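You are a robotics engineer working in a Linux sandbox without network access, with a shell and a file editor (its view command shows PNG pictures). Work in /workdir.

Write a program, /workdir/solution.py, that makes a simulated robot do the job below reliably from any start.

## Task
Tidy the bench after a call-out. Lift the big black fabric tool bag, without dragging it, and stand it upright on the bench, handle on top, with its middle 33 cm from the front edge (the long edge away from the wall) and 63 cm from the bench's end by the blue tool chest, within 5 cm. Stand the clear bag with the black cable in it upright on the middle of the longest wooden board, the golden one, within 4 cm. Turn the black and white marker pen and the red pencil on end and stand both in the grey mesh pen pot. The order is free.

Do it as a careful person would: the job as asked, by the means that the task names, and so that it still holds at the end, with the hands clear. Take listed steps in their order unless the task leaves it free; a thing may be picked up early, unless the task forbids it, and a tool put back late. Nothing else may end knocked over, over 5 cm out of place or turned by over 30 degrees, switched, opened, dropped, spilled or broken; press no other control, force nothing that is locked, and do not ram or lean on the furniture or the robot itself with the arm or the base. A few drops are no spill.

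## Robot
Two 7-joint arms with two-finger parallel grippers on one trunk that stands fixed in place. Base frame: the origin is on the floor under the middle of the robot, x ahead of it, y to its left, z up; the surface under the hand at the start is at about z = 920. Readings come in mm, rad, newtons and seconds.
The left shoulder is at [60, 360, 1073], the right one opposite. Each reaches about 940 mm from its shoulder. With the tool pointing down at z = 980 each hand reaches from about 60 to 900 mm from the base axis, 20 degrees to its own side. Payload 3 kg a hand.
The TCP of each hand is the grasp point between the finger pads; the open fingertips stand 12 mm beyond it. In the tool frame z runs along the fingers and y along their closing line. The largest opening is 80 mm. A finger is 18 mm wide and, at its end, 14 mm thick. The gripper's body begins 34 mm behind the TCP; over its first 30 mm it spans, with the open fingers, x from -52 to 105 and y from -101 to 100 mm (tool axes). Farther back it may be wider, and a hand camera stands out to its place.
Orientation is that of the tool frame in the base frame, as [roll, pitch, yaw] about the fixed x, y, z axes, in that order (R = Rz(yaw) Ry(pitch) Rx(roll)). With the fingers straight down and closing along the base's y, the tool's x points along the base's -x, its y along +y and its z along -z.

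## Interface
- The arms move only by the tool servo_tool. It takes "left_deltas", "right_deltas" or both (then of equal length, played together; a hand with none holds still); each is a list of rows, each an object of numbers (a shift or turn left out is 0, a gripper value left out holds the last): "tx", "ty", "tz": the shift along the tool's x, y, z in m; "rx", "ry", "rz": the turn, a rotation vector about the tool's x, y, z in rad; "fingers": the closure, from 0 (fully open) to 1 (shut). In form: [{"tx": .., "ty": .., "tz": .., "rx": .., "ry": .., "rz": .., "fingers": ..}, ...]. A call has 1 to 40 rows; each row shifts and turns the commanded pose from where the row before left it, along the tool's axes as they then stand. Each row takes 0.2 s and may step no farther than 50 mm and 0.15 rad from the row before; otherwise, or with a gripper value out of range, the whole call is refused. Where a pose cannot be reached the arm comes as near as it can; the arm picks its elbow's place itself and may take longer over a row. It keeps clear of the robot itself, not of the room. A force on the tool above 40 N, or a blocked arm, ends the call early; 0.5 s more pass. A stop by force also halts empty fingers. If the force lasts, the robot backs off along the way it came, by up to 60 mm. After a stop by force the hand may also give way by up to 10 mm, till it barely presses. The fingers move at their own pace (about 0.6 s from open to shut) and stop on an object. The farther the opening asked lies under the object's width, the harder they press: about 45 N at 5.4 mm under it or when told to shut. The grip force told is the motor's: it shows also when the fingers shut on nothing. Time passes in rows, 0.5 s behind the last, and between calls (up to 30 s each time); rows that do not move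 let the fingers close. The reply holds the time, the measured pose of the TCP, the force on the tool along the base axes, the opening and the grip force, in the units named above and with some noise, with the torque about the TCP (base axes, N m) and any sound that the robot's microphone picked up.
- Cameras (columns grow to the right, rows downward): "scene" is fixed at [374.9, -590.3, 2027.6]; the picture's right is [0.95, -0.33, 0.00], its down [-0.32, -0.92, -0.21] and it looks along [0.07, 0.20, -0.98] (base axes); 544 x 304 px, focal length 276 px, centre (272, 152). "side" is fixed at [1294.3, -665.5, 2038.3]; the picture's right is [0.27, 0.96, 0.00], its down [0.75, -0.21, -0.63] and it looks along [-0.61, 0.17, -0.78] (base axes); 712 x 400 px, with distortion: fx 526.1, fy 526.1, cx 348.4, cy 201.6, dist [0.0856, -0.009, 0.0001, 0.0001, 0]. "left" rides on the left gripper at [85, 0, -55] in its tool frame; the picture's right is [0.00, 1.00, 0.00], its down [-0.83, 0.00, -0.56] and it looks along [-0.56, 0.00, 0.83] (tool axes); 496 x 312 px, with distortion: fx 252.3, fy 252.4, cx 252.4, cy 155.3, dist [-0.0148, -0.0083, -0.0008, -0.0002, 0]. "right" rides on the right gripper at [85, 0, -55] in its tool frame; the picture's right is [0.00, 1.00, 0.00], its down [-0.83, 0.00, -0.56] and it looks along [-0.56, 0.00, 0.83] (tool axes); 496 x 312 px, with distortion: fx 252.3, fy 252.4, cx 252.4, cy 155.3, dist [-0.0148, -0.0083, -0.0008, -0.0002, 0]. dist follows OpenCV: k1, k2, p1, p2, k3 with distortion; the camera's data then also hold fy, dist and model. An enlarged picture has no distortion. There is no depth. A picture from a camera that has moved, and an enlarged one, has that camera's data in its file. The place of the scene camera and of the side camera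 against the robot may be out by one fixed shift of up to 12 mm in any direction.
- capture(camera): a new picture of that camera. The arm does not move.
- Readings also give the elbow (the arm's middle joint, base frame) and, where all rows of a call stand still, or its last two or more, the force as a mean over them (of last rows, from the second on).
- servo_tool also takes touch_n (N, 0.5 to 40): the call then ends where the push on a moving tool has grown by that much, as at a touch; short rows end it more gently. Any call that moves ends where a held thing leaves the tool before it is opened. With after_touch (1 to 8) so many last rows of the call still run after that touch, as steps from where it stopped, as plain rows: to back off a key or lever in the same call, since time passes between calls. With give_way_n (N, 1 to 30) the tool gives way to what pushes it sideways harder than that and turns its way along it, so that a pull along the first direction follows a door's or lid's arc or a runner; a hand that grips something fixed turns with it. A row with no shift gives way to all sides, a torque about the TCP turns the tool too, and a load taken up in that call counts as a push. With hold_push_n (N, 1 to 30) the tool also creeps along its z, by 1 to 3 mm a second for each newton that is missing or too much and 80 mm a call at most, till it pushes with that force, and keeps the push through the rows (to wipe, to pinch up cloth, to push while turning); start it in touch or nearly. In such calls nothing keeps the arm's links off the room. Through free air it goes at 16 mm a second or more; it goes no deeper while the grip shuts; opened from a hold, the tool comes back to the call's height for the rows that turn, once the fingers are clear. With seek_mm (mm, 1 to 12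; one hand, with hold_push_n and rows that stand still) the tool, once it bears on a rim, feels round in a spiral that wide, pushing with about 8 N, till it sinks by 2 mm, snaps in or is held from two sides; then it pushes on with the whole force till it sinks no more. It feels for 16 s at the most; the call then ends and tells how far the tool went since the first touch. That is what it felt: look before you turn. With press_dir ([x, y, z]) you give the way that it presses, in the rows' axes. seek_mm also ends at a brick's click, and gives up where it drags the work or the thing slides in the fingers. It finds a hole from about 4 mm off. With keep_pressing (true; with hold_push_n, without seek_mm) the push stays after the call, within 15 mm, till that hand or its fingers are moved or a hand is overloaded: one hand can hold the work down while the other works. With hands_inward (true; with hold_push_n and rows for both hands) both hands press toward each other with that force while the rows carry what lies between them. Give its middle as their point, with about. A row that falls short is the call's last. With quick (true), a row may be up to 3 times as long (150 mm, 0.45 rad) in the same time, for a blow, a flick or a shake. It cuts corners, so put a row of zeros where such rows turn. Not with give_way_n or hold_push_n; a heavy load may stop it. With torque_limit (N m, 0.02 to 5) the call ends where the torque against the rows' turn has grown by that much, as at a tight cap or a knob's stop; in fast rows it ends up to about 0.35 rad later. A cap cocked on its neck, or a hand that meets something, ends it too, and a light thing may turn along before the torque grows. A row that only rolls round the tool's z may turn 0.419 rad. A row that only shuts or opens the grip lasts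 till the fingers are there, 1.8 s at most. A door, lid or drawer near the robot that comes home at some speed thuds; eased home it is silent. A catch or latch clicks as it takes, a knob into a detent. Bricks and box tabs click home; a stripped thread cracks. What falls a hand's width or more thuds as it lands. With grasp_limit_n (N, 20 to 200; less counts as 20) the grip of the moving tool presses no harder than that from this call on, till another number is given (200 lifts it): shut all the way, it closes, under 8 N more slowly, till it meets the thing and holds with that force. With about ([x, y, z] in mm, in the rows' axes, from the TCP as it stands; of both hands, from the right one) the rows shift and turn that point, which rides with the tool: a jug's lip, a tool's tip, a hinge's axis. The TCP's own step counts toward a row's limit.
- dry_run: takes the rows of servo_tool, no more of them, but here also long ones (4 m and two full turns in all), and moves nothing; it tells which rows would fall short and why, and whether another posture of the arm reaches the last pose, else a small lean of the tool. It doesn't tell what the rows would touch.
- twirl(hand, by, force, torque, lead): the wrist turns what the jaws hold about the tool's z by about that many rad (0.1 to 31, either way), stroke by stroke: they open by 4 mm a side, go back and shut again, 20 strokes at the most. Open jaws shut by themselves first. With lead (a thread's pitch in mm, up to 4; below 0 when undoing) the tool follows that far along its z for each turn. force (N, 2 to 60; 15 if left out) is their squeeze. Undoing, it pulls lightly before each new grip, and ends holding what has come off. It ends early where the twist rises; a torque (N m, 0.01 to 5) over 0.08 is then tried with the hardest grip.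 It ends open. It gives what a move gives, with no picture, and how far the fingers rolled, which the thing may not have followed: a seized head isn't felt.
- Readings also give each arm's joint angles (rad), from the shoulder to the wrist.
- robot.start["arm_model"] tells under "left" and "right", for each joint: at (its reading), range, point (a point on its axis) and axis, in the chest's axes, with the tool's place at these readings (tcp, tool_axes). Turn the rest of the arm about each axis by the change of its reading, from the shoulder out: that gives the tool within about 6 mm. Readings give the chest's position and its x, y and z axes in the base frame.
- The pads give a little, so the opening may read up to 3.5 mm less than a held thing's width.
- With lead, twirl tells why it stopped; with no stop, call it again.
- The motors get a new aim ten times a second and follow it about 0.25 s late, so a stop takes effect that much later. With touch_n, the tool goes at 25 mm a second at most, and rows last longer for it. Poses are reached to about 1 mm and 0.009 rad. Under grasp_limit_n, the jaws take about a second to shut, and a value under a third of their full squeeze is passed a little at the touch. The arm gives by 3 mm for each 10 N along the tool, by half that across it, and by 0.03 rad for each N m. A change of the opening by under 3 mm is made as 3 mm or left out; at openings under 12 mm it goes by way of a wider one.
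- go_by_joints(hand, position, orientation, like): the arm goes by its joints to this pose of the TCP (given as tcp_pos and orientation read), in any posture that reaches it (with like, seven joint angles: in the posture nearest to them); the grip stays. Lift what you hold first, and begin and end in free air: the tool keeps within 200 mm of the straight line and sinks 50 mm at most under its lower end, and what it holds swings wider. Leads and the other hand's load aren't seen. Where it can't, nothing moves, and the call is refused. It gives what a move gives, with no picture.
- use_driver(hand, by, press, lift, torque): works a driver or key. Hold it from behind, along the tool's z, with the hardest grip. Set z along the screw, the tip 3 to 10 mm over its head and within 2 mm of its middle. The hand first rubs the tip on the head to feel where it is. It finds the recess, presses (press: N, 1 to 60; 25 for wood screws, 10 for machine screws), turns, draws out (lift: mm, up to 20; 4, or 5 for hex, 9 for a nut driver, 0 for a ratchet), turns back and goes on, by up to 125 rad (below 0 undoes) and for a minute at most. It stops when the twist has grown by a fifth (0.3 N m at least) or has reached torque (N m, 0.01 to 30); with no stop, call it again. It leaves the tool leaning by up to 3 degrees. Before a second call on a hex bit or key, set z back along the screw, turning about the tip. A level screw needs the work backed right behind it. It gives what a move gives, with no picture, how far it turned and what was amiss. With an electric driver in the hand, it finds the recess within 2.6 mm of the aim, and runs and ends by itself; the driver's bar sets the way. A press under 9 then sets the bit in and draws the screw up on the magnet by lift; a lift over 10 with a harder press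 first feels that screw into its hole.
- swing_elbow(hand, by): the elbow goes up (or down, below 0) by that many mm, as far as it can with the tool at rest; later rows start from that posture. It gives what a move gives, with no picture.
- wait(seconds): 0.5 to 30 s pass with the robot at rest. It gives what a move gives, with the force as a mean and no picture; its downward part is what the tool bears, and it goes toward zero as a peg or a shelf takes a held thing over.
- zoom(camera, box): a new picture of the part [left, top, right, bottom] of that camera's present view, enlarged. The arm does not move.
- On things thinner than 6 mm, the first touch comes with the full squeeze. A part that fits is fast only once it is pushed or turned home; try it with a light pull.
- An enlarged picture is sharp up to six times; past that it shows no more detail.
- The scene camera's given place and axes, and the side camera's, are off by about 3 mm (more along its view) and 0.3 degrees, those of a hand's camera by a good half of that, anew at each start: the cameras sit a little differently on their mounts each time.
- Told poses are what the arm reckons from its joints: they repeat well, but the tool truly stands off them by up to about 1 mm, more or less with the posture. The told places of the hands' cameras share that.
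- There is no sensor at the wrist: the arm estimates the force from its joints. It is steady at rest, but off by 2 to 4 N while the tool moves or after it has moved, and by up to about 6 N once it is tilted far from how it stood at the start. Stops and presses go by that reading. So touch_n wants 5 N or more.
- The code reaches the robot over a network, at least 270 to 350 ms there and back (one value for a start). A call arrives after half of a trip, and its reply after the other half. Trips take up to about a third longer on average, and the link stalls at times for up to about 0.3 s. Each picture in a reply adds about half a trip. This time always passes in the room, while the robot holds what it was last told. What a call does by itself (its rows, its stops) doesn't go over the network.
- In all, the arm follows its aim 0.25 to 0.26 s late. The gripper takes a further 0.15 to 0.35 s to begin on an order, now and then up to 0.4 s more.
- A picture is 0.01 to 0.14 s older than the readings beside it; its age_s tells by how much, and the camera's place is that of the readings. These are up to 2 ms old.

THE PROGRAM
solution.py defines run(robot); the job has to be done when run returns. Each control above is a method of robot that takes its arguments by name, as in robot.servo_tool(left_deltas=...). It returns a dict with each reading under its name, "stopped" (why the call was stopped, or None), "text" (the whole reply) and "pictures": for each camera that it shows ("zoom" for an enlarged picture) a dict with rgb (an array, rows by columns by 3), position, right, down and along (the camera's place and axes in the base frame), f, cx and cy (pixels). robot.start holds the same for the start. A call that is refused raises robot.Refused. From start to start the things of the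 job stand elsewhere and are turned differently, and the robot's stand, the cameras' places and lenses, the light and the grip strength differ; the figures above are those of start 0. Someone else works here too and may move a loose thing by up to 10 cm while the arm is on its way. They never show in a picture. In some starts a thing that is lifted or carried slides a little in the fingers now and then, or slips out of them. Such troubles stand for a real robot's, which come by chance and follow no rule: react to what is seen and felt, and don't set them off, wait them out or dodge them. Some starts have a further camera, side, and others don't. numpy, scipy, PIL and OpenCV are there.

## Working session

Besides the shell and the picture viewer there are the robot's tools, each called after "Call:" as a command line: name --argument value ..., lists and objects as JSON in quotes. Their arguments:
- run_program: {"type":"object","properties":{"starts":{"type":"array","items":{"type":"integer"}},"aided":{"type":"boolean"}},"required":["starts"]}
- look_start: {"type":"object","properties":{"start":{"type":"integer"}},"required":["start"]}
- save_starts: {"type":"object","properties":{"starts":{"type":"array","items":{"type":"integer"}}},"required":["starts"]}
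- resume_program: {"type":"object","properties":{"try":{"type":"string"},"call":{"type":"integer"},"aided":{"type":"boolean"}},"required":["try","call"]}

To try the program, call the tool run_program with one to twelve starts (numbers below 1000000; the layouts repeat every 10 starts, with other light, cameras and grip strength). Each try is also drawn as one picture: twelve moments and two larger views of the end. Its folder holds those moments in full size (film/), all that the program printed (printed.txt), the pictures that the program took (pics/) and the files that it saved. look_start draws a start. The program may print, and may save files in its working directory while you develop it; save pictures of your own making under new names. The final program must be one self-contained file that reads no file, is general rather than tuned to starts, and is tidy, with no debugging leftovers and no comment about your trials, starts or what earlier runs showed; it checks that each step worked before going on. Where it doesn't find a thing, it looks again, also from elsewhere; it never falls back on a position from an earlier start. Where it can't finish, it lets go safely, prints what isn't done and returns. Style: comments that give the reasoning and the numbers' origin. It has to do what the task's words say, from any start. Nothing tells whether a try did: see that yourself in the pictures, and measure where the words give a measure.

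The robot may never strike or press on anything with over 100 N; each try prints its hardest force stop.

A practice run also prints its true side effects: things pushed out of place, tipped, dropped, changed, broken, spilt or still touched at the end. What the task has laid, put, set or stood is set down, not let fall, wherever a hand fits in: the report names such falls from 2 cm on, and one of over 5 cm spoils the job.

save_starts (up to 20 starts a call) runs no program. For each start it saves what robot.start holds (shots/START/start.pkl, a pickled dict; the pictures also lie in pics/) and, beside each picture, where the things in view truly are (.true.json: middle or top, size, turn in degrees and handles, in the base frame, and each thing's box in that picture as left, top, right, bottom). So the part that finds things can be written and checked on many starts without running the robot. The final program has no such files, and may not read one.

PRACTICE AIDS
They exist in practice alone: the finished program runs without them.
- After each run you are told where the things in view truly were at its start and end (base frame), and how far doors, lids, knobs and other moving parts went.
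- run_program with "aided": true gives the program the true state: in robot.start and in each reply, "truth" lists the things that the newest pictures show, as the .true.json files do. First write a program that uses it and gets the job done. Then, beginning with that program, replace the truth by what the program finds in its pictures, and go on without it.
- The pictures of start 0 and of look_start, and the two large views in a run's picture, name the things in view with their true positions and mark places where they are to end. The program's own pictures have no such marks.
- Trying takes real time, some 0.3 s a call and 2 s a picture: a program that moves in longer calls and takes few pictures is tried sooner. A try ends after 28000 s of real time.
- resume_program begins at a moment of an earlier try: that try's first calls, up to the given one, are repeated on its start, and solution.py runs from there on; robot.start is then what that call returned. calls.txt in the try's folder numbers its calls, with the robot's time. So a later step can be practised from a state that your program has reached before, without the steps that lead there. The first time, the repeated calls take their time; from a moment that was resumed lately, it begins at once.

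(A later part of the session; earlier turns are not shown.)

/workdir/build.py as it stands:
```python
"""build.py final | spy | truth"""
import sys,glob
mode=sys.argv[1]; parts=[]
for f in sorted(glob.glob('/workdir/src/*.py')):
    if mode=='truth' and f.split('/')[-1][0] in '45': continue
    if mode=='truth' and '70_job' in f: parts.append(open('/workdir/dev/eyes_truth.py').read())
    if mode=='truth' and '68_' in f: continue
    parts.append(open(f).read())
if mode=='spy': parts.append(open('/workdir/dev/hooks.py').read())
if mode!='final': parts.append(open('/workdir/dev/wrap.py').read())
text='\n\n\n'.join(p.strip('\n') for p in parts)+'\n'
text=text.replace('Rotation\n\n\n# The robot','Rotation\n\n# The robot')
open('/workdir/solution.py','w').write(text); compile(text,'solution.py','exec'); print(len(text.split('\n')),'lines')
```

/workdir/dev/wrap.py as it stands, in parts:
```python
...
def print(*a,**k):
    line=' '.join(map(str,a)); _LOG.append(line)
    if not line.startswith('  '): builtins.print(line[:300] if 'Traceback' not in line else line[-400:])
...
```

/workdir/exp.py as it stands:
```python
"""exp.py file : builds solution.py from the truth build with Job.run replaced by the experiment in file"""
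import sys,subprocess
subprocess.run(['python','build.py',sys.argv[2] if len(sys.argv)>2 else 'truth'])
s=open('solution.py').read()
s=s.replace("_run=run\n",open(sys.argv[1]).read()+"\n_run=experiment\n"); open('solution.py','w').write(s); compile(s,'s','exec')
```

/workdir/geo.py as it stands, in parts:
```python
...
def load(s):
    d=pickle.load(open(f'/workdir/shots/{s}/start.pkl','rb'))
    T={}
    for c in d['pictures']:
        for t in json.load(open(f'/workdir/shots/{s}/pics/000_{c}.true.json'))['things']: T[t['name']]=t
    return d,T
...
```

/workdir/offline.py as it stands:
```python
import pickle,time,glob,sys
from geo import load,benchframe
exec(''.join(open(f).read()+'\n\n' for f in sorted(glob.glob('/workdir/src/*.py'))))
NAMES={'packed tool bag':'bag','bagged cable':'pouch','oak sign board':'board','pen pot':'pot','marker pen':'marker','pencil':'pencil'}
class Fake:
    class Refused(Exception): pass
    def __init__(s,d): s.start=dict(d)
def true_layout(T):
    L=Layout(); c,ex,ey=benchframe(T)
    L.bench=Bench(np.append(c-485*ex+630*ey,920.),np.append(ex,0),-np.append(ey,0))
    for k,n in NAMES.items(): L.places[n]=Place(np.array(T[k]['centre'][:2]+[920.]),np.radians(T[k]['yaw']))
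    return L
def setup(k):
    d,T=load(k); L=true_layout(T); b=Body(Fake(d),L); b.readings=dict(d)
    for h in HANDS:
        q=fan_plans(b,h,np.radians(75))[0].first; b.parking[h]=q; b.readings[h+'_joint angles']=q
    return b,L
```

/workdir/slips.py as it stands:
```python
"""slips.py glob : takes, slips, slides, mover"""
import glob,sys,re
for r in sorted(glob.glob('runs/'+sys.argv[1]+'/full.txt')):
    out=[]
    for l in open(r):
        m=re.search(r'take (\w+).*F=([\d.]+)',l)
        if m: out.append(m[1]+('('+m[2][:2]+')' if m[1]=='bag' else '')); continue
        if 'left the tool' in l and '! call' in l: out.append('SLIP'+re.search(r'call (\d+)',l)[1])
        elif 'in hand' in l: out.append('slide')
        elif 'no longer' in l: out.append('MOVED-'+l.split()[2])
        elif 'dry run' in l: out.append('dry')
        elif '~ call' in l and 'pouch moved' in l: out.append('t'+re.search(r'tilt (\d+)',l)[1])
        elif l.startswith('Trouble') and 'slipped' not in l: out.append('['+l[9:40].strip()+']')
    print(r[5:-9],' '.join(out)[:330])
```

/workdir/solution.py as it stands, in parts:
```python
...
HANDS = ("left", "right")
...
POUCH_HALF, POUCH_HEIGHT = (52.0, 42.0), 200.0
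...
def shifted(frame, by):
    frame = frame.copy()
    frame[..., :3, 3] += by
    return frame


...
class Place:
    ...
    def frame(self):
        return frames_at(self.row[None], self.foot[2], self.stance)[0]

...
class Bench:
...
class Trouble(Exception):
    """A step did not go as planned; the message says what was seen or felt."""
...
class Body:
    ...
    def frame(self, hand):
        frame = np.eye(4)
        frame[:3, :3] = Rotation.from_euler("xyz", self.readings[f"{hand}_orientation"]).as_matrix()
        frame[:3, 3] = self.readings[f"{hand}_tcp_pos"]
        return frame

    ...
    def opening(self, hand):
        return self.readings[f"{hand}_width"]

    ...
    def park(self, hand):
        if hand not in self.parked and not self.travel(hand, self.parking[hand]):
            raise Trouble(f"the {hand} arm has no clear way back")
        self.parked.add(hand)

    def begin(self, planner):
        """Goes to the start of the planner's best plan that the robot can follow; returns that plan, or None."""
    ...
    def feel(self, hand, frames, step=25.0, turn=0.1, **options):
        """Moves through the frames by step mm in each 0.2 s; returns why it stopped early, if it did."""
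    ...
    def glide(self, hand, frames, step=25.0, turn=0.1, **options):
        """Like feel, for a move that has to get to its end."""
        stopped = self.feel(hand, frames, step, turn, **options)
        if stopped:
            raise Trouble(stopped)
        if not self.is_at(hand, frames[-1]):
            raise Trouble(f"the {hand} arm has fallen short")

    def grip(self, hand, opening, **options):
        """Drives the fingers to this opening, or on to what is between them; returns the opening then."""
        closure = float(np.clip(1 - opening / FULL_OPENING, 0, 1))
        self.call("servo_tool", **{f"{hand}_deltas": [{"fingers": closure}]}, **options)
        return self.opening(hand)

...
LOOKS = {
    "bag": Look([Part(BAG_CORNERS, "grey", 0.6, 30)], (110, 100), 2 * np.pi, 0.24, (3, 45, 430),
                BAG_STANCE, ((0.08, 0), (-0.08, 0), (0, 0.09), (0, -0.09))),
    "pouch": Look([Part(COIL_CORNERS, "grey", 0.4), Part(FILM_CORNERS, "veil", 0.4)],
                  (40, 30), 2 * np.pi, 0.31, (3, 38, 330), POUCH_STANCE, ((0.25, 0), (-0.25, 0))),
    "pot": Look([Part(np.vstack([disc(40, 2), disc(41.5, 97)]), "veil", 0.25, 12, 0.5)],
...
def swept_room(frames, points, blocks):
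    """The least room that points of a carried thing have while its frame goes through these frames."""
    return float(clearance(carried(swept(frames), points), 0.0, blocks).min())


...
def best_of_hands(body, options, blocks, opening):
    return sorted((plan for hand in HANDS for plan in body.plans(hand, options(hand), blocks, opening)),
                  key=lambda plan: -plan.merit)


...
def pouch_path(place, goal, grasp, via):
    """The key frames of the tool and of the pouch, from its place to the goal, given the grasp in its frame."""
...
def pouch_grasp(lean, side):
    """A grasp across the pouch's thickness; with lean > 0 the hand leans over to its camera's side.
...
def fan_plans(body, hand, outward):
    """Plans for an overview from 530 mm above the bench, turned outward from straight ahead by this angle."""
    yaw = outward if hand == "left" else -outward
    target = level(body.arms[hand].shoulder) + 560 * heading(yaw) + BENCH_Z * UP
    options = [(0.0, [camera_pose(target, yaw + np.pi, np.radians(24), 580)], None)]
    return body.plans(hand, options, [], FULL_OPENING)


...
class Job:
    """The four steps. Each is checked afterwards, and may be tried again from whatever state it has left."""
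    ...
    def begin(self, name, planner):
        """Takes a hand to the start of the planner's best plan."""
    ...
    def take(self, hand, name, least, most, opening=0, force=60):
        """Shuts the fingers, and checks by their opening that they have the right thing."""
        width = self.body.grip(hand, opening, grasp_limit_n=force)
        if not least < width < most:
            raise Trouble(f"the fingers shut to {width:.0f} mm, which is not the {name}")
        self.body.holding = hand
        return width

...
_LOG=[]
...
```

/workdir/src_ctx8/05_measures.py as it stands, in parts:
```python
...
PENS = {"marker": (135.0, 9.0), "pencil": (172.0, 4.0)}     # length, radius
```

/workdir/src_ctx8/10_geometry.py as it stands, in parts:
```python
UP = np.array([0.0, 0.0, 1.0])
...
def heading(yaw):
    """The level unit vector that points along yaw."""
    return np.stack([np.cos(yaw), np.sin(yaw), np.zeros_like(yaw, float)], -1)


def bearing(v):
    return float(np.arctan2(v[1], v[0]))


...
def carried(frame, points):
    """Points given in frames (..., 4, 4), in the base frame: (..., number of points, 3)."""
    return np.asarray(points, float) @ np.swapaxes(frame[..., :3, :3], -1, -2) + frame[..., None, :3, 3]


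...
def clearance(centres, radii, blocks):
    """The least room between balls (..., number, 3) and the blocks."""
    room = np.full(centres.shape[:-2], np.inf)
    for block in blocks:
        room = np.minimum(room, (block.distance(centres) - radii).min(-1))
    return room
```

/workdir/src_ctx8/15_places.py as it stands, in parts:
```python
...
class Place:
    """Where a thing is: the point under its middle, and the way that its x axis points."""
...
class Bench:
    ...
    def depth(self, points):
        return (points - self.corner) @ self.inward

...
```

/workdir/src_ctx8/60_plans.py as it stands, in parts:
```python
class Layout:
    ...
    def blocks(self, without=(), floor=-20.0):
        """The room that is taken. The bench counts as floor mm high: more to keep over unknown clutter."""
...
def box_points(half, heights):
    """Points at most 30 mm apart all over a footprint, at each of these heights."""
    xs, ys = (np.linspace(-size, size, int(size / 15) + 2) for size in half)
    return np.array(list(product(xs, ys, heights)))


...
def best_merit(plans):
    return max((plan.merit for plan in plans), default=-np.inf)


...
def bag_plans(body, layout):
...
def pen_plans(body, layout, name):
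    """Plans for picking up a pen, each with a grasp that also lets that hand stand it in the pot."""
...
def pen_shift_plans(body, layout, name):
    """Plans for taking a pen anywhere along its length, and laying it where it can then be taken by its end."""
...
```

```bash
cd /workdir; cat > t49.py <<'E'
"""mover coverage: t49.py layouts..."""
from offline import *
def best(P): return max(best_merit(P),-9)
def prepared(k):
    b,L=setup(k); b.layout=L
    L.places['bag']=bag_plans(b,L)[0].detail
    L.places['pouch']=Place(L.places['board'].foot+18*UP,0.)
    return b,L
if __name__=='__main__':
  for k in map(int,sys.argv[1:]):
    b,L=prepared(k); B=L.bench; t=time.time()
    for n in PENS:
        home=L.places[n]; out=[]
        for a in np.radians(np.arange(0,360,30)):
            p=Place(home.foot+85*heading(a+bearing(B.inward)),home.yaw); pts=carried(p.frame,box_points((PENS[n][0]/2,PENS[n][1]),[2]))
            if clearance(pts,0.,L.blocks(without=[n])[2:])<10 or B.depth(p.foot)<10: out.append('  .  '); continue
            L.places[n]=p; m=best(pen_plans(b,L,n))
            if m<0:
                s=best(pen_shift_plans(b,L,n)); out.append('FAIL ' if max(s,m)<-5 else f's{s:4.1f}' if s>m else f'{m:5.1f}')
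            else: out.append(f'{m:5.1f}')
        L.places[n]=home
        print(k,n,' '.join(out),f'{time.time()-t:.0f}s',flush=True)
E
(OMP_NUM_THREADS=1 timeout 560 python t49.py 0 1 2 3 4 > o1.txt &) ; OMP_NUM_THREADS=1 timeout 560 python t49.py 5 6 7 8 9 > o2.txt; sleep 5; cat o1.txt o2.txt
```

```text
0 marker   1.0   1.0   1.0   1.0   1.0   .     .     .     1.0   1.0   1.0   1.0 30s
0 pencil   1.0   1.0   1.0   0.8   0.7   .     .     .     .     0.4   0.9   1.0 65s
1 marker   1.0   1.0   1.0   1.0   1.0   1.0   1.0   1.0   1.0   1.0   1.0   1.0 43s
1 pencil   .   FAIL    0.2   0.1   1.0   .     .     .     0.3   0.6   0.8   0.7 83s
2 marker   1.0   0.9   0.7   1.0   .     .     .     .     1.0   1.0   1.0   .   9s
2 pencil   0.6   .     1.0   0.8   .     .     .     .     .     0.8   .     .   20s
3 marker   .     .     .     0.9   .     .     .     .     .     1.0   1.0   1.0 10s
3 pencil   0.8   0.5   0.5   0.5   .     .     .     .     .     1.0   0.8   0.8 40s
4 marker   1.0   .     .     1.0   .     .     .     .     .     1.0   1.0   1.0 13s
4 pencil   0.3   .     0.8   0.8   0.9   .     .     .     1.0   0.8   0.5 s 0.1 69s
5 marker s 0.2 s 0.1   1.0   1.0   1.0   .     .     .     1.0   1.0   1.0   0.7 69s
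5 pencil   .     .     .     0.6  -0.0   0.0   .     0.6   1.0   1.0   .     .   126s
6 marker   1.0   0.8   .     .     .     .     .     .     .     1.0   1.0   1.0 19s
6 pencil   .     .     0.8   0.8   0.8   .     .     .     1.0   0.8   0.8   .   48s
7 marker   1.0   1.0   .     .     .     .     .     .     .     1.0   1.0   1.0 11s
7 pencil   0.8   0.2 s-0.1 s-0.5   0.2   0.3  -0.1   .     .     .     1.0   0.9 122s
8 marker   1.0   1.0   1.0   1.0   1.0   .     .     .     1.0   1.0   1.0   1.0 14s
8 pencil   .     0.7   0.8   0.8   0.9   .     .     .     0.9   0.8   1.0   .   30s
9 marker   1.0   0.7   0.9   0.9   .     .     .     .     .     0.8   1.0   1.0 23s
9 pencil   0.8   1.0   0.9   1.0   .     .     .     .     .     1.0   .     .   39s
```

```bash
cd /workdir; python slips.py '03[12]_*'; python slips.py '021_*'; cat runs/033_*/printed.txt | cut -c1-400
```

```text
031_start50 bag(23) pouch marker pencil SLIP168 pencil
031_start51 bag(40) pouch marker SLIP142 [no way to handle the marker was] pencil
031_start52 bag(31) pouch marker pencil slide
031_start53 bag(34) [stopped in row 27 (left hand):] pouch t0 SLIP101 pouch marker pencil
031_start54 bag(23) pouch MOVED-marker marker pencil
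031_start55 bag(33) pouch marker pencil
031_start56 bag(19) pouch slide SLIP109 pouch [no way to handle the pouch was] dry marker pencil slide [no way to handle the pouch was] [no way to handle the pouch was]
031_start57 bag(28) SLIP64 MOVED-bag [the fingers shut to 0 mm, which] MOVED-bag [no way to handle the pouch was] marker [no way to handle the pencil was] [stopped in row 3 (right hand):] MOVED-bag [stopped in row 4 (right hand):] MOVED-bag [no way to handle the pouch was] pencil MOVED-bag MOVED-bag [stopped in row 3 (right hand):] [stopped
031_start58 bag(43) pouch marker pencil
031_start59 bag(20) SLIP63 bag(20) pouch t0 SLIP135 dry MOVED-marker marker pencil
032_start57 bag(28) [mimic drop: tilt 5] bag(28) pouch t0 SLIP130 pouch pencil marker SLIP246 marker
032_start60 bag(27) [mimic drop: tilt 0] bag(26) pouch t4 SLIP124 SLIP125 t1 pouch pencil SLIP201 pencil SLIP249 [no way to handle the pencil was] marker
032_start61 bag(28) [mimic drop: tilt 0] bag(28) pouch MOVED-pencil [no way to handle the pencil was] marker slide [no way to handle the pencil was] [no way to handle the pencil was]
032_start62 bag(36) [mimic drop: tilt 0] bag(35) pouch MOVED-pencil pencil marker
032_start64 bag(26) [mimic drop: tilt 0] bag(27) pouch pencil marker
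032_start65 bag(19) [mimic drop: tilt 0] bag(20) pouch slide [the pouch is sliding out of the] pouch t86 SLIP172 t90 [no way to handle the pouch was] pencil SLIP261 MOVED-pencil marker [no way to handle the pouch was] [the pouch is not to be seen] [the pouch is not to be seen] [the pouch is not to be seen]
032_start66 bag(40) [mimic drop: tilt 0] bag(40) pouch pencil dry [no way to handle the marker was] marker
032_start68 bag(21) [mimic drop: tilt 0] bag(22) pouch pencil marker
021_start14 bag(22) SLIP73 bag(23) SLIP94 bag(22) pouch marker pencil
021_start27 bag(37) pouch marker pencil SLIP197 pencil
021_start33 bag(39) pouch marker pencil slide pencil
021_start40 bag(34) pouch marker MOVED-pencil pencil
021_start41 bag(33) pouch marker pencil
021_start42 bag(26) pouch slide [the pouch is sliding out of the] pouch marker pencil
021_start46 bag(31) pouch t0 SLIP121 pouch t0 SLIP147 pouch t41 SLIP176 t90 [the pouch is not to be seen] marker SLIP324 marker SLIP373 marker SLIP415 marker pencil [the pouch is not to be seen] [the pouch is not to be seen] [the pouch is not to be seen] [the pouch is not to be seen] [the pouch is not to be seen]
021_start49 bag(32) pouch dry dry marker pencil SLIP211 pencil slide slide
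021_start5 bag(26) pouch marker pencil
021_start8 bag(39) pouch marker MOVED-pencil pencil
[q1.2 SLIP j3 t7 e-11,-19 F19 >t0] [q4.5 SLIP j2 t9 e-15,-19 F19 >t0] [q1.2 SLIP j4 t0 e-6,-2 F19 >t0] [q4.5 SLIP j4 t9 e-11,-18 F19 >t0] [q1.2 SLIP j2 t39 e77,9 F19 >t90]
[q1.2 SLIP j4 t0 e0,1 F21 >t90]
[q1.2 SLIP j1 t2 e-9,-11 F19 >t0] . . [q4.5 SLIP j3 t2 e6,8 F18 >t0] [q1.2 SLIP j2 t3 e13,12 F19 >t0] [q4.5 slide j3 t0 e1,-0 F18 >t0] . [q4.5 SLIP j2 t0 e7,0 F18 >t0] . [q4.5 SLIP j2 t2 e11,10 F17 >t0]
[q1.2 SLIP j0 t0 e-3,-0 F3 >t0] [q4.5 SLIP j4 t0 e0,-0 F21 >t0] [q1.2 SLIP j0 t0 e1,-2 F5 >t0] [q4.5 slide j1 t0 e-1,-0 F21 >t0] [q1.2 SLIP j0 t0 e-2,0 F4 >t0] [q4.5 slide j1 t0 e0,0 F21 >t0] [q1.2 SLIP j0 t0 e1,-0 F4 >t0] [q4.5 SLIP j0 t0 e15,-1 F21 >t0] [q1.2 SLIP j0 t0 e0,-0 F4 >t0] .
. [q4.5 SLIP j2 t1 e-1,-7 F16 >t0] [q1.2 SLIP j1 t1 e2,-0 F16 >t90]
[q1.2 SLIP j0 t0 e0,0 F3 >t0] [q4.5 slide j1 t1 e-0,-1 F20 >t0] [q1.2 SLIP j0 t0 e10,-2 F4 >t0] . [q1.2 SLIP j0 t0 e1,-2 F3 >t0] [q4.5 SLIP j0 t0 e-10,-0 F20 >t0] [q1.2 SLIP j0 t0 e-0,-0 F3 >t0] [q4.5 SLIP j2 t0 e-15,-5 F20 >t0] [q1.2 SLIP j0 t0 e0,-1 F4 >t0] [q4.5 SLIP j1 t96 e-147,-3 F20 >t90]
```

```bash
cd /workdir; grep -n -B6 -A14 "left the tool" runs/032_start65/full.txt | cut -c1-200 | head -70; cat lg.py
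```

```text
27-  c160 begin pouch right  merit 0.88 t=414
28-  c161 glance pouch [-0,1,-1° s0.42]
29-  c163 glance pouch [3,1,-1° s0.41]
30-  c165 take pouch right w=72.9 F=20.2
31-  ~ call 172 servo_tool: pouch moved [  24. -126.  -40.] to [694.0, -278.0, 991.0] yaw -68.0->1.0 tilt 86 hand dist 202 t=439.0
32-  ~ call 172 servo_tool: spare collet moved [ 17. -18.   1.] to [777.0, -348.0, 930.0] yaw -90.0->-113.0 tilt 35 hand dist 301 t=439.0
33:  ! call 172 servo_tool stopped: stopped in row 8 (right hand): the held thing left the tool; the commanded pose is now the measured one
34-  ~ call 173 servo_tool: pouch moved [-52.  -5. -29.] to [642.0, -283.0, 962.0] yaw 1.0->17.0 tilt 90 hand dist 235 t=440.4
35-  ~ call 173 servo_tool: spare collet moved [ 6. -5. -3.] to [783.0, -353.0, 927.0] yaw -113.0->-132.0 tilt 80 hand dist 308 t=440.4
36-Trouble: it has slipped out of the fingers
37-  c180 examine board guess[-1,2,0° s0.60] -> ok [-3,1,0° s0.59] n=2
38-  c188 examine pouch guess[109,119,-102° s1.00] -> NO [2,65,29° s0.19] n=0
39-  c199 examine pouch guess[109,119,-102° s1.00] -> NO [-4,69,-164° s0.17] n=0
40-  c215 survey
41-  c224 examine pouch guess[418,1082,-2° s0.15] -> ok [390,936,-105° s0.33] n=2
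42-Trouble: no way to handle the pouch was found
43-  c247 begin pencil right 22.0 merit 0.79 t=632
44-  c249 glance pencil [4,-1,1° s0.81]
45-  c251 glance pencil [6,-1,1° s0.79]
46-  c253 take pencil right w=6.3 F=20.1
47-  c258 begin pencil right  merit 0.98 t=660
48-  c259 glance pot [-1,-1,0° s0.67]
49-  ~ call 261 servo_tool: pencil moved [  -6.    7. -156.] to [520.0, -153.0, 996.0] yaw 123.0->115.0 tilt 54 hand dist 133 t=668.4
50:  ! call 261 servo_tool stopped: stopped in row 18 (right hand): the held thing left the tool; the commanded pose is now the measured one
51-Trouble: it has slipped out of the fingers
52-  c271 examine pot guess[-1,-1,0° s0.67] -> ok [0,-2,0° s0.82] n=2
53-  c273 examine pencil guess[-36,-56,65° s1.00] -> ok [57,63,29° s0.43] n=1
54-  c288 begin pencil right -20.0 merit 0.49 t=716
55-  c290 glance pencil [none]
56-Trouble: the pencil is no longer where it was seen
57-  c299 examine pot guess[0,-2,0° s0.82] -> ok [-0,1,0° s0.71] n=2
58-  c301 examine pencil guess[57,63,29° s0.43] -> NO [111,174,-52° s0.03] n=0
59-  c305 examine pencil guess[57,63,29° s0.43] -> NO [86,192,-46° s0.03] n=0
60-  c309 examine pot guess[-0,1,0° s0.71] -> ok [1,1,0° s0.71] n=2
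61-  pen_in_pot pencil s0.70 err [ 1. -2. -1.] true off 16
62-  c313 begin marker right 35.0 merit 0.57 t=762
63-  c315 glance marker [0,-2,0° s0.62]
64-  c317 glance marker [1,-2,-0° s0.60]
import pickle,sys,numpy as np
L=pickle.load(open(f'runs/{sys.argv[1]}/log.pkl','rb')); a,b=int(sys.argv[2]),int(sys.argv[3]); h=sys.argv[4]; names=sys.argv[5:]
for n,w,st,rd,T in L['calls']:
    if a<=n<=b:
        print(n,w,rd['t'],rd[h+'_tcp_pos'],np.round(np.degrees(rd[h+'_orientation'])),'F',rd[h+'_force'],'T',rd[h+'_wrist_torque'],'w',rd[h+'_width'],rd[h+'_gripper_force'],*[(T[k].get('centre'),T[k].get('yaw'),T[k].get('tilt'),T[k].get('foot_top_z')) for k in names if k in T],'STOP' if st else '')
```

```bash
cd /workdir; cat > t50.py <<'E'
import pickle,glob,numpy as np
for r in sorted(glob.glob('runs/*/log.pkl')):
    n=int(r[5:8])
    if n<13: continue
    try: L=pickle.load(open(r,'rb'))
    except Exception as e: continue
    T=L['calls'][-1][4]
    if 'pouch' in T and T['pouch'].get('tilt',0)>20: print(r[5:-8],{k:v for k,v in T['pouch'].items() if k in('centre','yaw','tilt','foot_top_z','size')})
E
python t50.py
```

```text
013_start4 {'centre': [655.0, -159.0, 962.0], 'size': [104.0, 84.0, 200.0], 'yaw': 0.0, 'tilt': 90, 'foot_top_z': [920.0, 1004.0]}
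017_start9 {'centre': [461.0, -360.0, 962.0], 'size': [104.0, 84.0, 200.0], 'yaw': 126.0, 'tilt': 90, 'foot_top_z': [920.0, 1004.0]}
018_start9 {'centre': [528.0, -128.0, 972.0], 'size': [104.0, 84.0, 200.0], 'yaw': -90.0, 'tilt': 90, 'foot_top_z': [920.0, 1024.0]}
021_start46 {'centre': [824.0, 7.0, 980.0], 'size': [104.0, 84.0, 200.0], 'yaw': -79.0, 'tilt': 90, 'foot_top_z': [938.0, 1022.0]}
022_start46 {'centre': [611.0, -227.0, 972.0], 'size': [104.0, 84.0, 200.0], 'yaw': -112.0, 'tilt': 90, 'foot_top_z': [920.0, 1024.0]}
025_start46 {'centre': [601.0, 56.0, 972.0], 'size': [104.0, 84.0, 200.0], 'yaw': -174.0, 'tilt': 90, 'foot_top_z': [920.0, 1024.0]}
026_start46 {'centre': [609.0, -15.0, 962.0], 'size': [104.0, 84.0, 200.0], 'yaw': -90.0, 'tilt': 90, 'foot_top_z': [920.0, 1004.0]}
029_start46 {'centre': [571.0, 98.0, 972.0], 'size': [104.0, 84.0, 200.0], 'yaw': 3.0, 'tilt': 90, 'foot_top_z': [920.0, 1024.0]}
032_start65 {'centre': [642.0, -283.0, 962.0], 'size': [104.0, 84.0, 200.0], 'yaw': 17.0, 'tilt': 90, 'foot_top_z': [920.0, 1004.0]}
033_start46 {'centre': [559.0, -248.0, 972.0], 'size': [104.0, 84.0, 200.0], 'yaw': -62.0, 'tilt': 90, 'foot_top_z': [920.0, 1024.0]}
033_start53 {'centre': [520.0, 277.0, 972.0], 'size': [104.0, 84.0, 200.0], 'yaw': 24.0, 'tilt': 90, 'foot_top_z': [920.0, 1024.0]}
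033_start60 {'centre': [577.0, -722.0, 972.0], 'size': [104.0, 84.0, 200.0], 'yaw': -174.0, 'tilt': 90, 'foot_top_z': [920.0, 1024.0]}
033_start65 {'centre': [487.0, -315.0, 972.0], 'size': [104.0, 84.0, 200.0], 'yaw': 7.0, 'tilt': 90, 'foot_top_z': [920.0, 1024.0]}
```

```bash
cd /workdir; cat > dev/x13.py <<'E'
def experiment(robot):
    job=Job(robot); L,body=job.layout,job.body; rng=np.random.default_rng()
    globals()['print']=lambda *a:_LOG.append(' '.join(map(str,a)))
    for c in robot.start['pictures']: robot.capture(camera=c)
    for hand in HANDS: body.parking[hand]=fan_plans(body,hand,np.radians(75))[0].first
    for hand in sorted(HANDS, key=lambda hand: -abs(body.frame(hand)[1, 3])): body.park(hand)
    for c in robot.start['pictures']: robot.capture(camera=c)
    def true(n):
        t=robot.T[n]; return Place(np.array(t['centre'][:2]+[920.]),np.radians(t['yaw']))
    b=robot.T['bench wing top']; ex=heading(np.radians(b['yaw']+90)); al=np.cross(ex,UP)
    L.bench=Bench(np.array(b['top'])-485*ex-630*al,ex,al)
    for n in LOOKS: L.places[n]=true(n)
    home=true('pouch'); opts=[]
    for side,turn,a in product((1,-1),(.3,-.3),np.radians(np.arange(0,360,45))):
        g=pouch_grasp(np.radians(12),side); goal=Place(home.foot+70*heading(a),home.yaw+turn)
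        if swept_room([home.frame,goal.frame],box_points(POUCH_HALF,[0]),L.blocks(without=['pouch'])[1:])<5 or L.bench.depth(goal.foot)>410: continue
        fr=[]
        for lean in (0,25): fr+=pouch_path(home,goal,pouch_grasp(np.radians(lean),side),(home.foot+goal.foot)/2)[0][1:]
        opts.append((0,fr,(side,goal)))
    plan=body.begin(lambda:best_of_hands(body,lambda h:opts,L.blocks(without=['pouch'],floor=120),80.))
    if plan is None: builtins.print('no plan'); return
    h,(side,goal)=plan.hand,plan.detail; robot.capture(camera=h)
    out=[]; k0=rng.integers(100); quiet=0
    for k in range(COUNT):
        cond=CONDS[(k+k0)%len(CONDS)]; lean,sq,height=cond[:3]; grasp=pouch_grasp(np.radians(lean),side)
        A,B=(shifted(p.frame@grasp,height*UP) for p in (home,goal))
        p=true('pouch'); p.foot[:2]+=rng.normal(0,1.5,2); hold=p.frame@grasp; near=shifted(hold,-50*hold[:3,2]); j=0
        try:
            body.glide(h,[near],step=15); body.glide(h,[hold],step=8)
            w=job.take(h,'pouch',58,78,opening=53.5,force=20)
            w2=body.grip(h,w-sq); F=body.readings[h+'_gripper_force']
            body.glide(h,[shifted(hold,height*UP)],step=10)
            for j in range(1,7):
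                body.glide(h,[B,A],step=8,turn=0.05)
                if w2-body.opening(h)>2.5: raise Trouble('slide')
            res=''
        except Trouble as tr:
            t=robot.T['pouch']; e=(np.linalg.inv(body.frame(h)@np.linalg.inv(grasp))@np.append(t['centre'],1))[:2]
            res=f"{'slide' if 'slide' in str(tr) else 'SLIP' if 'slipped' in str(tr) else str(tr)[-25:].replace(' ','_')} j{j} t{t['tilt']} e{e[0]:.0f},{e[1]:.0f} z{t['foot_top_z'][0]-920:.0f} w{body.opening(h):.0f} F{body.readings[h+'_gripper_force']:.0f}"
        with suppress(Trouble):
            if body.holding or body.readings[h+'_gripper_force']>8:
                f=body.frame(h); body.holding=None; body.feel(h,[shifted(f,(hold[2,3]-6-f[2,3])*UP)],step=3,touch_n=5)
        f=body.frame(h); body.holding=None; body.grip(h,80); body.feel(h,[shifted(f,-55*f[:3,2])],step=10)
        t=robot.T['pouch']['tilt']
        out.append(f"{'/'.join(map(str,cond))} {res or 'ok'} >t{t}")
        quiet=0 if res else quiet+1
        if t>3 or quiet>5: break
    open('trials.txt','w').write('\n'.join(out)+'\n'); builtins.print(len(out),out[-1])
E
cat > dev/mk13.sh <<'E'
(echo "$1"; cat dev/x13.py) > dev/_x.py; python exp.py dev/_x.py spy; sed -i "s/if 'bench wing top' in T:/if 0:/; s/pickle.dump(dict(pics=spy.pics,/pickle.dump(dict(pics=[],/" solution.py
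E
cat > trials.py <<'E'
import glob,sys,re,collections,numpy as np
D=collections.defaultdict(list)
for g in sys.argv[1:]:
  for r in glob.glob('runs/'+g+'/trials.txt'):
    for l in open(r):
        p=l.split(); D[p[0]].append(p)
for c,v in sorted(D.items()):
    s=[p for p in v if p[1]=='SLIP']; ex=[abs(int(p[4][1:].split(',')[0])) for p in s]
    print(c,'n',len(v),'slides',sum(p[1]=='slide' for p in v),'slips',len(s),'topples',sum(int(p[-1][2:])>3 for p in v),'| t',sorted(int(p[3][1:]) for p in s),'| ex',sorted(ex),'| other',[p[1] for p in v if p[1] not in('ok','slide','SLIP')])
E
bash dev/mk13.sh "COUNT=32; CONDS=[(0,4.5,28),(25,4.5,28),(0,18,28),(25,18,28)]"
```

```text
1971 lines
```

Call:
run_program --starts '[46,53,57,59,60,65]' --aided true

```text
start 46: the program ran to its end; ended at 75 s after 38 calls; force stops 0; side effects: cable bag tipped; picture: runs/034_start46/film.png
truly, at the start (base frame, mm): packed tool bag middle [502.0, 155.0, 1042.0], turned -94.0 degrees; bench wing top top [720.0, 380.0, 920.0], turned -90.0 degrees; bagged cable middle [597.0, -109.0, 1020.0], turned -104.0 degrees; oak sign board middle [834.0, 100.0, 929.0], turned -85.0 degrees; marker pen middle [283.0, -219.0, 929.0], turned -22.0 degrees; pen pot middle [358.0, -103.0, 969.0], turned 146.0 degrees; pencil middle [307.0, 189.0, 924.0], turned 70.0 degrees; maple plaque middle [790.0, 380.0, 929.0], turned -90.0 degrees; bench brush middle [685.0, 640.0, 959.0], turned -88.0 degrees; sponge middle [575.0, 615.0, 936.0]
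truly, at the end (base frame, mm): packed tool bag middle [502.0, 155.0, 1042.0], turned -94.0 degrees; bench wing top top [720.0, 380.0, 920.0], turned -90.0 degrees; bagged cable middle [543.0, -281.0, 972.0], turned 58.0 degrees; oak sign board middle [834.0, 100.0, 929.0], turned -85.0 degrees; marker pen middle [283.0, -219.0, 929.0], turned -22.0 degrees; pen pot middle [358.0, -103.0, 969.0], turned 146.0 degrees; pencil middle [307.0, 189.0, 924.0], turned 70.0 degrees; spare collet middle [710.0, -180.0, 929.0], turned -90.0 degrees; straight router bit middle [790.0, -175.0, 955.0], turned -90.0 degrees; v groove router bit middle [820.0, -175.0, 953.0], turned -90.0 degrees; cutter block middle [820.0, -175.0, 934.0], turned 0.0 degrees; ball nose router bit middle [850.0, -175.0, 952.0], turned -90.0 degrees
2 25/18/28 SLIP j2 t37 e78,5 z-1 w54 F0 >t90

start 53: the program ran to its end; ended at 45 s after 26 calls; force stops 0; side effects: cable bag tipped; picture: runs/034_start53/film.png
truly, at the start (base frame, mm): packed tool bag middle [633.0, 506.0, 1042.0], turned 179.0 degrees; bench wing top top [820.0, 680.0, 920.0], turned -90.0 degrees; bagged cable middle [700.0, 294.0, 1020.0], turned 179.0 degrees; oak sign board middle [890.0, 370.0, 929.0], turned -90.0 degrees; marker pen middle [379.0, 126.0, 929.0], turned -143.0 degrees; pen pot middle [503.0, 193.0, 969.0], turned -90.0 degrees; pencil middle [365.0, 440.0, 924.0], turned 67.0 degrees
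truly, at the end (base frame, mm): packed tool bag middle [633.0, 506.0, 1042.0], turned 179.0 degrees; bench wing top top [820.0, 680.0, 920.0], turned -90.0 degrees; bagged cable middle [580.0, 225.0, 1029.0], turned -163.0 degrees; oak sign board middle [890.0, 370.0, 929.0], turned -90.0 degrees; marker pen middle [379.0, 126.0, 929.0], turned -143.0 degrees; pen pot middle [490.0, 189.0, 969.0], turned -88.0 degrees; pencil middle [365.0, 440.0, 924.0], turned 67.0 degrees; spare collet middle [810.0, 120.0, 929.0], turned -90.0 degrees; straight router bit middle [890.0, 125.0, 955.0], turned -90.0 degrees; v groove router bit middle [920.0, 125.0, 953.0], turned -90.0 degrees; cutter block middle [920.0, 125.0, 934.0], turned 0.0 degrees; ball nose router bit middle [950.0, 125.0, 952.0], turned -90.0 degrees
1 0/18/28 SLIP j4 t39 e93,21 z-1 w56 F0 >t39

start 57: the program ran to its end; ended at 93 s after 47 calls; force stops 0; side effects: cable bag tipped; picture: runs/034_start57/film.png
truly, at the start (base frame, mm): packed tool bag middle [513.0, -290.0, 1042.0], turned -86.0 degrees; bench wing top top [670.0, -70.0, 920.0], turned -90.0 degrees; bagged cable middle [570.0, -584.0, 1020.0], turned -161.0 degrees; oak sign board middle [740.0, -380.0, 929.0], turned -90.0 degrees; marker pen middle [234.0, -655.0, 929.0], turned 7.0 degrees; pen pot middle [224.0, -559.0, 969.0], turned 155.0 degrees; pencil middle [308.0, -414.0, 924.0], turned -121.0 degrees; sponge middle [525.0, 165.0, 936.0]
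truly, at the end (base frame, mm): packed tool bag middle [513.0, -290.0, 1042.0], turned -86.0 degrees; bench wing top top [670.0, -70.0, 920.0], turned -90.0 degrees; bagged cable middle [733.0, -516.0, 990.0], turned -78.0 degrees; oak sign board middle [740.0, -380.0, 929.0], turned -90.0 degrees; marker pen middle [234.0, -655.0, 929.0], turned 7.0 degrees; pen pot middle [224.0, -559.0, 969.0], turned 155.0 degrees; pencil middle [308.0, -414.0, 924.0], turned -121.0 degrees; spare collet middle [660.0, -630.0, 929.0], turned -90.0 degrees; straight router bit middle [740.0, -625.0, 955.0], turned -90.0 degrees; v groove router bit middle [770.0, -625.0, 953.0], turned -90.0 degrees; cutter block middle [770.0, -625.0, 934.0], turned 0.0 degrees; ball nose router bit middle [800.0, -625.0, 952.0], turned -90.0 degrees; pine offcut middle [920.0, -575.0, 947.0], turned -105.0 degrees
3 0/18/28 SLIP j1 t91 e-183,49 z19 w60 F0 >t90

start 59: the program ran to its end; ended at 935 s after 370 calls; force stops 0; side effects: none; picture: runs/034_start59/film.png
truly, at the start (base frame, mm): packed tool bag middle [508.0, 127.0, 1042.0], turned 87.0 degrees; bench wing top top [720.0, 280.0, 920.0], turned -90.0 degrees; bagged cable middle [607.0, -282.0, 1020.0], turned 119.0 degrees; oak sign board middle [778.0, -40.0, 929.0], turned -101.0 degrees; marker pen middle [275.0, -254.0, 929.0], turned 134.0 degrees; pen pot middle [414.0, -148.0, 969.0], turned 116.0 degrees; pencil middle [276.0, -6.0, 924.0], turned -58.0 degrees
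truly, at the end (base frame, mm): packed tool bag middle [508.0, 127.0, 1042.0], turned 87.0 degrees; bench wing top top [720.0, 280.0, 920.0], turned -90.0 degrees; bagged cable middle [606.0, -282.0, 1020.0], turned 119.0 degrees; oak sign board middle [778.0, -40.0, 929.0], turned -101.0 degrees; marker pen middle [275.0, -254.0, 929.0], turned 134.0 degrees; pen pot middle [414.0, -148.0, 969.0], turned 116.0 degrees; pencil middle [276.0, -6.0, 924.0], turned -58.0 degrees; spare collet middle [710.0, -280.0, 929.0], turned -90.0 degrees; straight router bit middle [790.0, -275.0, 955.0], turned -90.0 degrees; v groove router bit middle [820.0, -275.0, 953.0], turned -90.0 degrees; cutter block middle [820.0, -275.0, 934.0], turned 0.0 degrees; ball nose router bit middle [850.0, -275.0, 952.0], turned -90.0 degrees; pine offcut middle [970.0, -225.0, 947.0], turned -105.0 degrees; pine offcut middle [970.0, -225.0, 929.0], turned -70.0 degrees
truly, parts that move: letter c key slides from 0 (shut) to 2 (open) mm: -0 at the start, -0 to -0 on the way, -0 at the end
32 25/18/28 slide j1 t1 e0,0 z20 w68 F21 >t0

start 60: the program ran to its end; ended at 831 s after 332 calls; force stops 0; side effects: cable bag tipped; collet tipped; collet was pushed out of place; picture: runs/034_start60/film.png
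truly, at the start (base frame, mm): packed tool bag middle [466.0, -315.0, 1042.0], turned -93.0 degrees; bench wing top top [670.0, -170.0, 920.0], turned -90.0 degrees; bagged cable middle [534.0, -598.0, 1020.0], turned -64.0 degrees; oak sign board middle [740.0, -480.0, 929.0], turned -90.0 degrees; marker pen middle [249.0, -724.0, 929.0], turned 84.0 degrees; pen pot middle [493.0, -765.0, 969.0], turned -50.0 degrees; pencil middle [267.0, -497.0, 924.0], turned -64.0 degrees; sponge middle [525.0, 65.0, 936.0]; bench brush middle [635.0, 90.0, 959.0], turned -88.0 degrees
truly, at the end (base frame, mm): packed tool bag middle [466.0, -315.0, 1042.0], turned -93.0 degrees; bench wing top top [670.0, -170.0, 920.0], turned -90.0 degrees; bagged cable middle [582.0, -715.0, 972.0], turned -140.0 degrees; oak sign board middle [740.0, -480.0, 929.0], turned -90.0 degrees; marker pen middle [249.0, -724.0, 929.0], turned 84.0 degrees; pen pot middle [493.0, -765.0, 969.0], turned -50.0 degrees; pencil middle [267.0, -497.0, 924.0], turned -64.0 degrees; spare collet middle [674.0, -718.0, 927.0], turned -72.0 degrees; straight router bit middle [740.0, -725.0, 955.0], turned -90.0 degrees; v groove router bit middle [770.0, -725.0, 953.0], turned -90.0 degrees; cutter block middle [770.0, -725.0, 934.0], turned 0.0 degrees; ball nose router bit middle [800.0, -725.0, 952.0], turned -90.0 degrees
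28 25/4.5/28 SLIP j6 t53 e99,2 z-2 w67 F0 >t90

start 65: the program ran to its end; ended at 267 s after 108 calls; force stops 0; side effects: cable bag tipped; picture: runs/034_start65/film.png
truly, at the start (base frame, mm): packed tool bag middle [541.0, 50.0, 1042.0], turned -90.0 degrees; bench wing top top [770.0, 230.0, 920.0], turned -90.0 degrees; bagged cable middle [631.0, -308.0, 1020.0], turned 2.0 degrees; oak sign board middle [840.0, -80.0, 929.0], turned -90.0 degrees; marker pen middle [358.0, -84.0, 929.0], turned 67.0 degrees; pen pot middle [526.0, -169.0, 969.0], turned 142.0 degrees; pencil middle [371.0, 242.0, 924.0], turned 179.0 degrees; sponge middle [625.0, 465.0, 936.0]; bench brush middle [735.0, 490.0, 959.0], turned -88.0 degrees; spare collet middle [760.0, -330.0, 929.0], turned -90.0 degrees
truly, at the end (base frame, mm): packed tool bag middle [541.0, 50.0, 1042.0], turned -90.0 degrees; bench wing top top [770.0, 230.0, 920.0], turned -90.0 degrees; bagged cable middle [460.0, -315.0, 972.0], turned -174.0 degrees; oak sign board middle [840.0, -80.0, 929.0], turned -90.0 degrees; marker pen middle [358.0, -84.0, 929.0], turned 67.0 degrees; pen pot middle [526.0, -169.0, 969.0], turned 142.0 degrees; pencil middle [371.0, 242.0, 924.0], turned 179.0 degrees; spare collet middle [760.0, -330.0, 929.0], turned -90.0 degrees; straight router bit middle [840.0, -325.0, 955.0], turned -90.0 degrees; v groove router bit middle [870.0, -325.0, 953.0], turned -90.0 degrees; cutter block middle [870.0, -325.0, 934.0], turned 0.0 degrees; ball nose router bit middle [900.0, -325.0, 952.0], turned -90.0 degrees; pine offcut middle [1020.0, -275.0, 947.0], turned -105.0 degrees
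8 25/18/28 SLIP j6 t36 e-79,-5 z-1 w54 F0 >t90
```

```bash
cd /workdir; python trials.py '034_*'; grep -h -v " ok " runs/034_start{59,60,65}/trials.txt | head -60
```

```text
0/18/28 n 20 slides 6 slips 6 topples 2 | t [0, 0, 1, 2, 39, 91] | ex [0, 1, 11, 14, 93, 183] | other []
0/4.5/28 n 18 slides 3 slips 6 topples 0 | t [0, 0, 1, 1, 2, 5] | ex [0, 3, 5, 9, 10, 25] | other []
25/18/28 n 18 slides 5 slips 9 topples 2 | t [0, 1, 1, 1, 3, 4, 10, 36, 37] | ex [0, 1, 6, 7, 9, 10, 11, 78, 79] | other []
25/4.5/28 n 18 slides 1 slips 13 topples 1 | t [0, 0, 0, 0, 0, 0, 0, 0, 0, 0, 3, 10, 53] | ex [0, 0, 1, 2, 2, 2, 4, 6, 10, 11, 15, 26, 99] | other []
0/18/28 slide j4 t0 e-1,-0 z23 w70 F21 >t0
25/18/28 SLIP j0 t0 e-11,-1 z0 w56 F4 >t0
25/4.5/28 SLIP j0 t0 e26,-2 z0 w69 F0 >t0
0/4.5/28 slide j1 t0 e1,0 z24 w70 F21 >t0
0/18/28 slide j2 t0 e0,-0 z20 w68 F21 >t0
25/18/28 slide j6 t1 e1,-1 z22 w69 F21 >t0
25/4.5/28 SLIP j2 t0 e-0,-1 z0 w68 F0 >t0
0/18/28 SLIP j0 t1 e-11,-1 z0 w56 F5 >t0
25/18/28 slide j3 t0 e1,-0 z20 w68 F20 >t0
25/4.5/28 SLIP j0 t0 e2,1 z0 w68 F0 >t0
0/18/28 SLIP j0 t0 e0,-0 z0 w55 F3 >t0
0/4.5/28 SLIP j0 t0 e-0,-0 z0 w68 F0 >t0
25/4.5/28 SLIP j5 t0 e-2,-0 z20 w68 F17 >t0
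0/18/28 slide j4 t0 e1,0 z22 w69 F21 >t0
25/18/28 slide j4 t0 e0,-1 z23 w69 F21 >t0
0/4.5/28 slide j2 t0 e1,1 z24 w71 F21 >t0
25/4.5/28 SLIP j0 t0 e-0,0 z0 w68 F0 >t0
25/18/28 SLIP j4 t1 e-7,-2 z0 w55 F2 >t0
25/4.5/28 slide j1 t0 e-0,0 z23 w70 F21 >t0
0/18/28 slide j3 t0 e-1,-0 z17 w66 F21 >t0
25/18/28 slide j1 t1 e0,0 z20 w68 F21 >t0
25/18/28 slide j1 t0 e1,0 z22 w68 F15 >t0
0/18/28 slide j1 t0 e1,-0 z23 w70 F15 >t0
0/4.5/28 SLIP j3 t1 e10,8 z0 w69 F0 >t0
25/4.5/28 SLIP j0 t0 e-1,0 z0 w68 F0 >t0
25/18/28 SLIP j3 t10 e10,17 z-2 w64 F0 >t0
0/4.5/28 SLIP j4 t5 e-25,-15 z-1 w67 F0 >t0
25/4.5/28 SLIP j2 t3 e-6,-10 z-1 w66 F0 >t0
0/18/28 SLIP j2 t2 e14,4 z0 w56 F16 >t0
25/18/28 SLIP j5 t3 e9,4 z-1 w56 F1 >t0
0/4.5/28 slide j4 t0 e1,-0 z22 w69 F16 >t0
25/4.5/28 SLIP j4 t10 e11,19 z-2 w68 F1 >t0
25/18/28 SLIP j1 t1 e6,-1 z0 w55 F4 >t0
0/4.5/28 SLIP j5 t1 e3,-0 z20 w68 F26 >t0
25/4.5/28 SLIP j0 t0 e-15,-3 z0 w68 F0 >t0
0/18/28 slide j6 t0 e0,-0 z22 w69 F16 >t0
25/18/28 SLIP j3 t4 e-0,-5 z-1 w56 F3 >t0
25/4.5/28 SLIP j0 t0 e-2,1 z0 w66 F0 >t0
0/18/28 SLIP j4 t0 e1,4 z0 w66 F0 >t0
0/4.5/28 SLIP j4 t0 e-5,-6 z0 w67 F0 >t0
25/4.5/28 SLIP j6 t53 e99,2 z-2 w67 F0 >t90
25/4.5/28 SLIP j4 t0 e10,8 z0 w68 F0 >t0
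25/18/28 SLIP j0 t1 e1,-2 z0 w55 F2 >t0
25/4.5/28 SLIP j0 t0 e4,1 z0 w66 F0 >t0
25/18/28 SLIP j6 t36 e-79,-5 z-1 w54 F0 >t90
```

```bash
cd /workdir; bash dev/mk13.sh "COUNT=64; CONDS=[(0,4.5,28),(25,4.5,28),(0,3.2,28),(25,3.2,28)]"
```

```text
1971 lines
```

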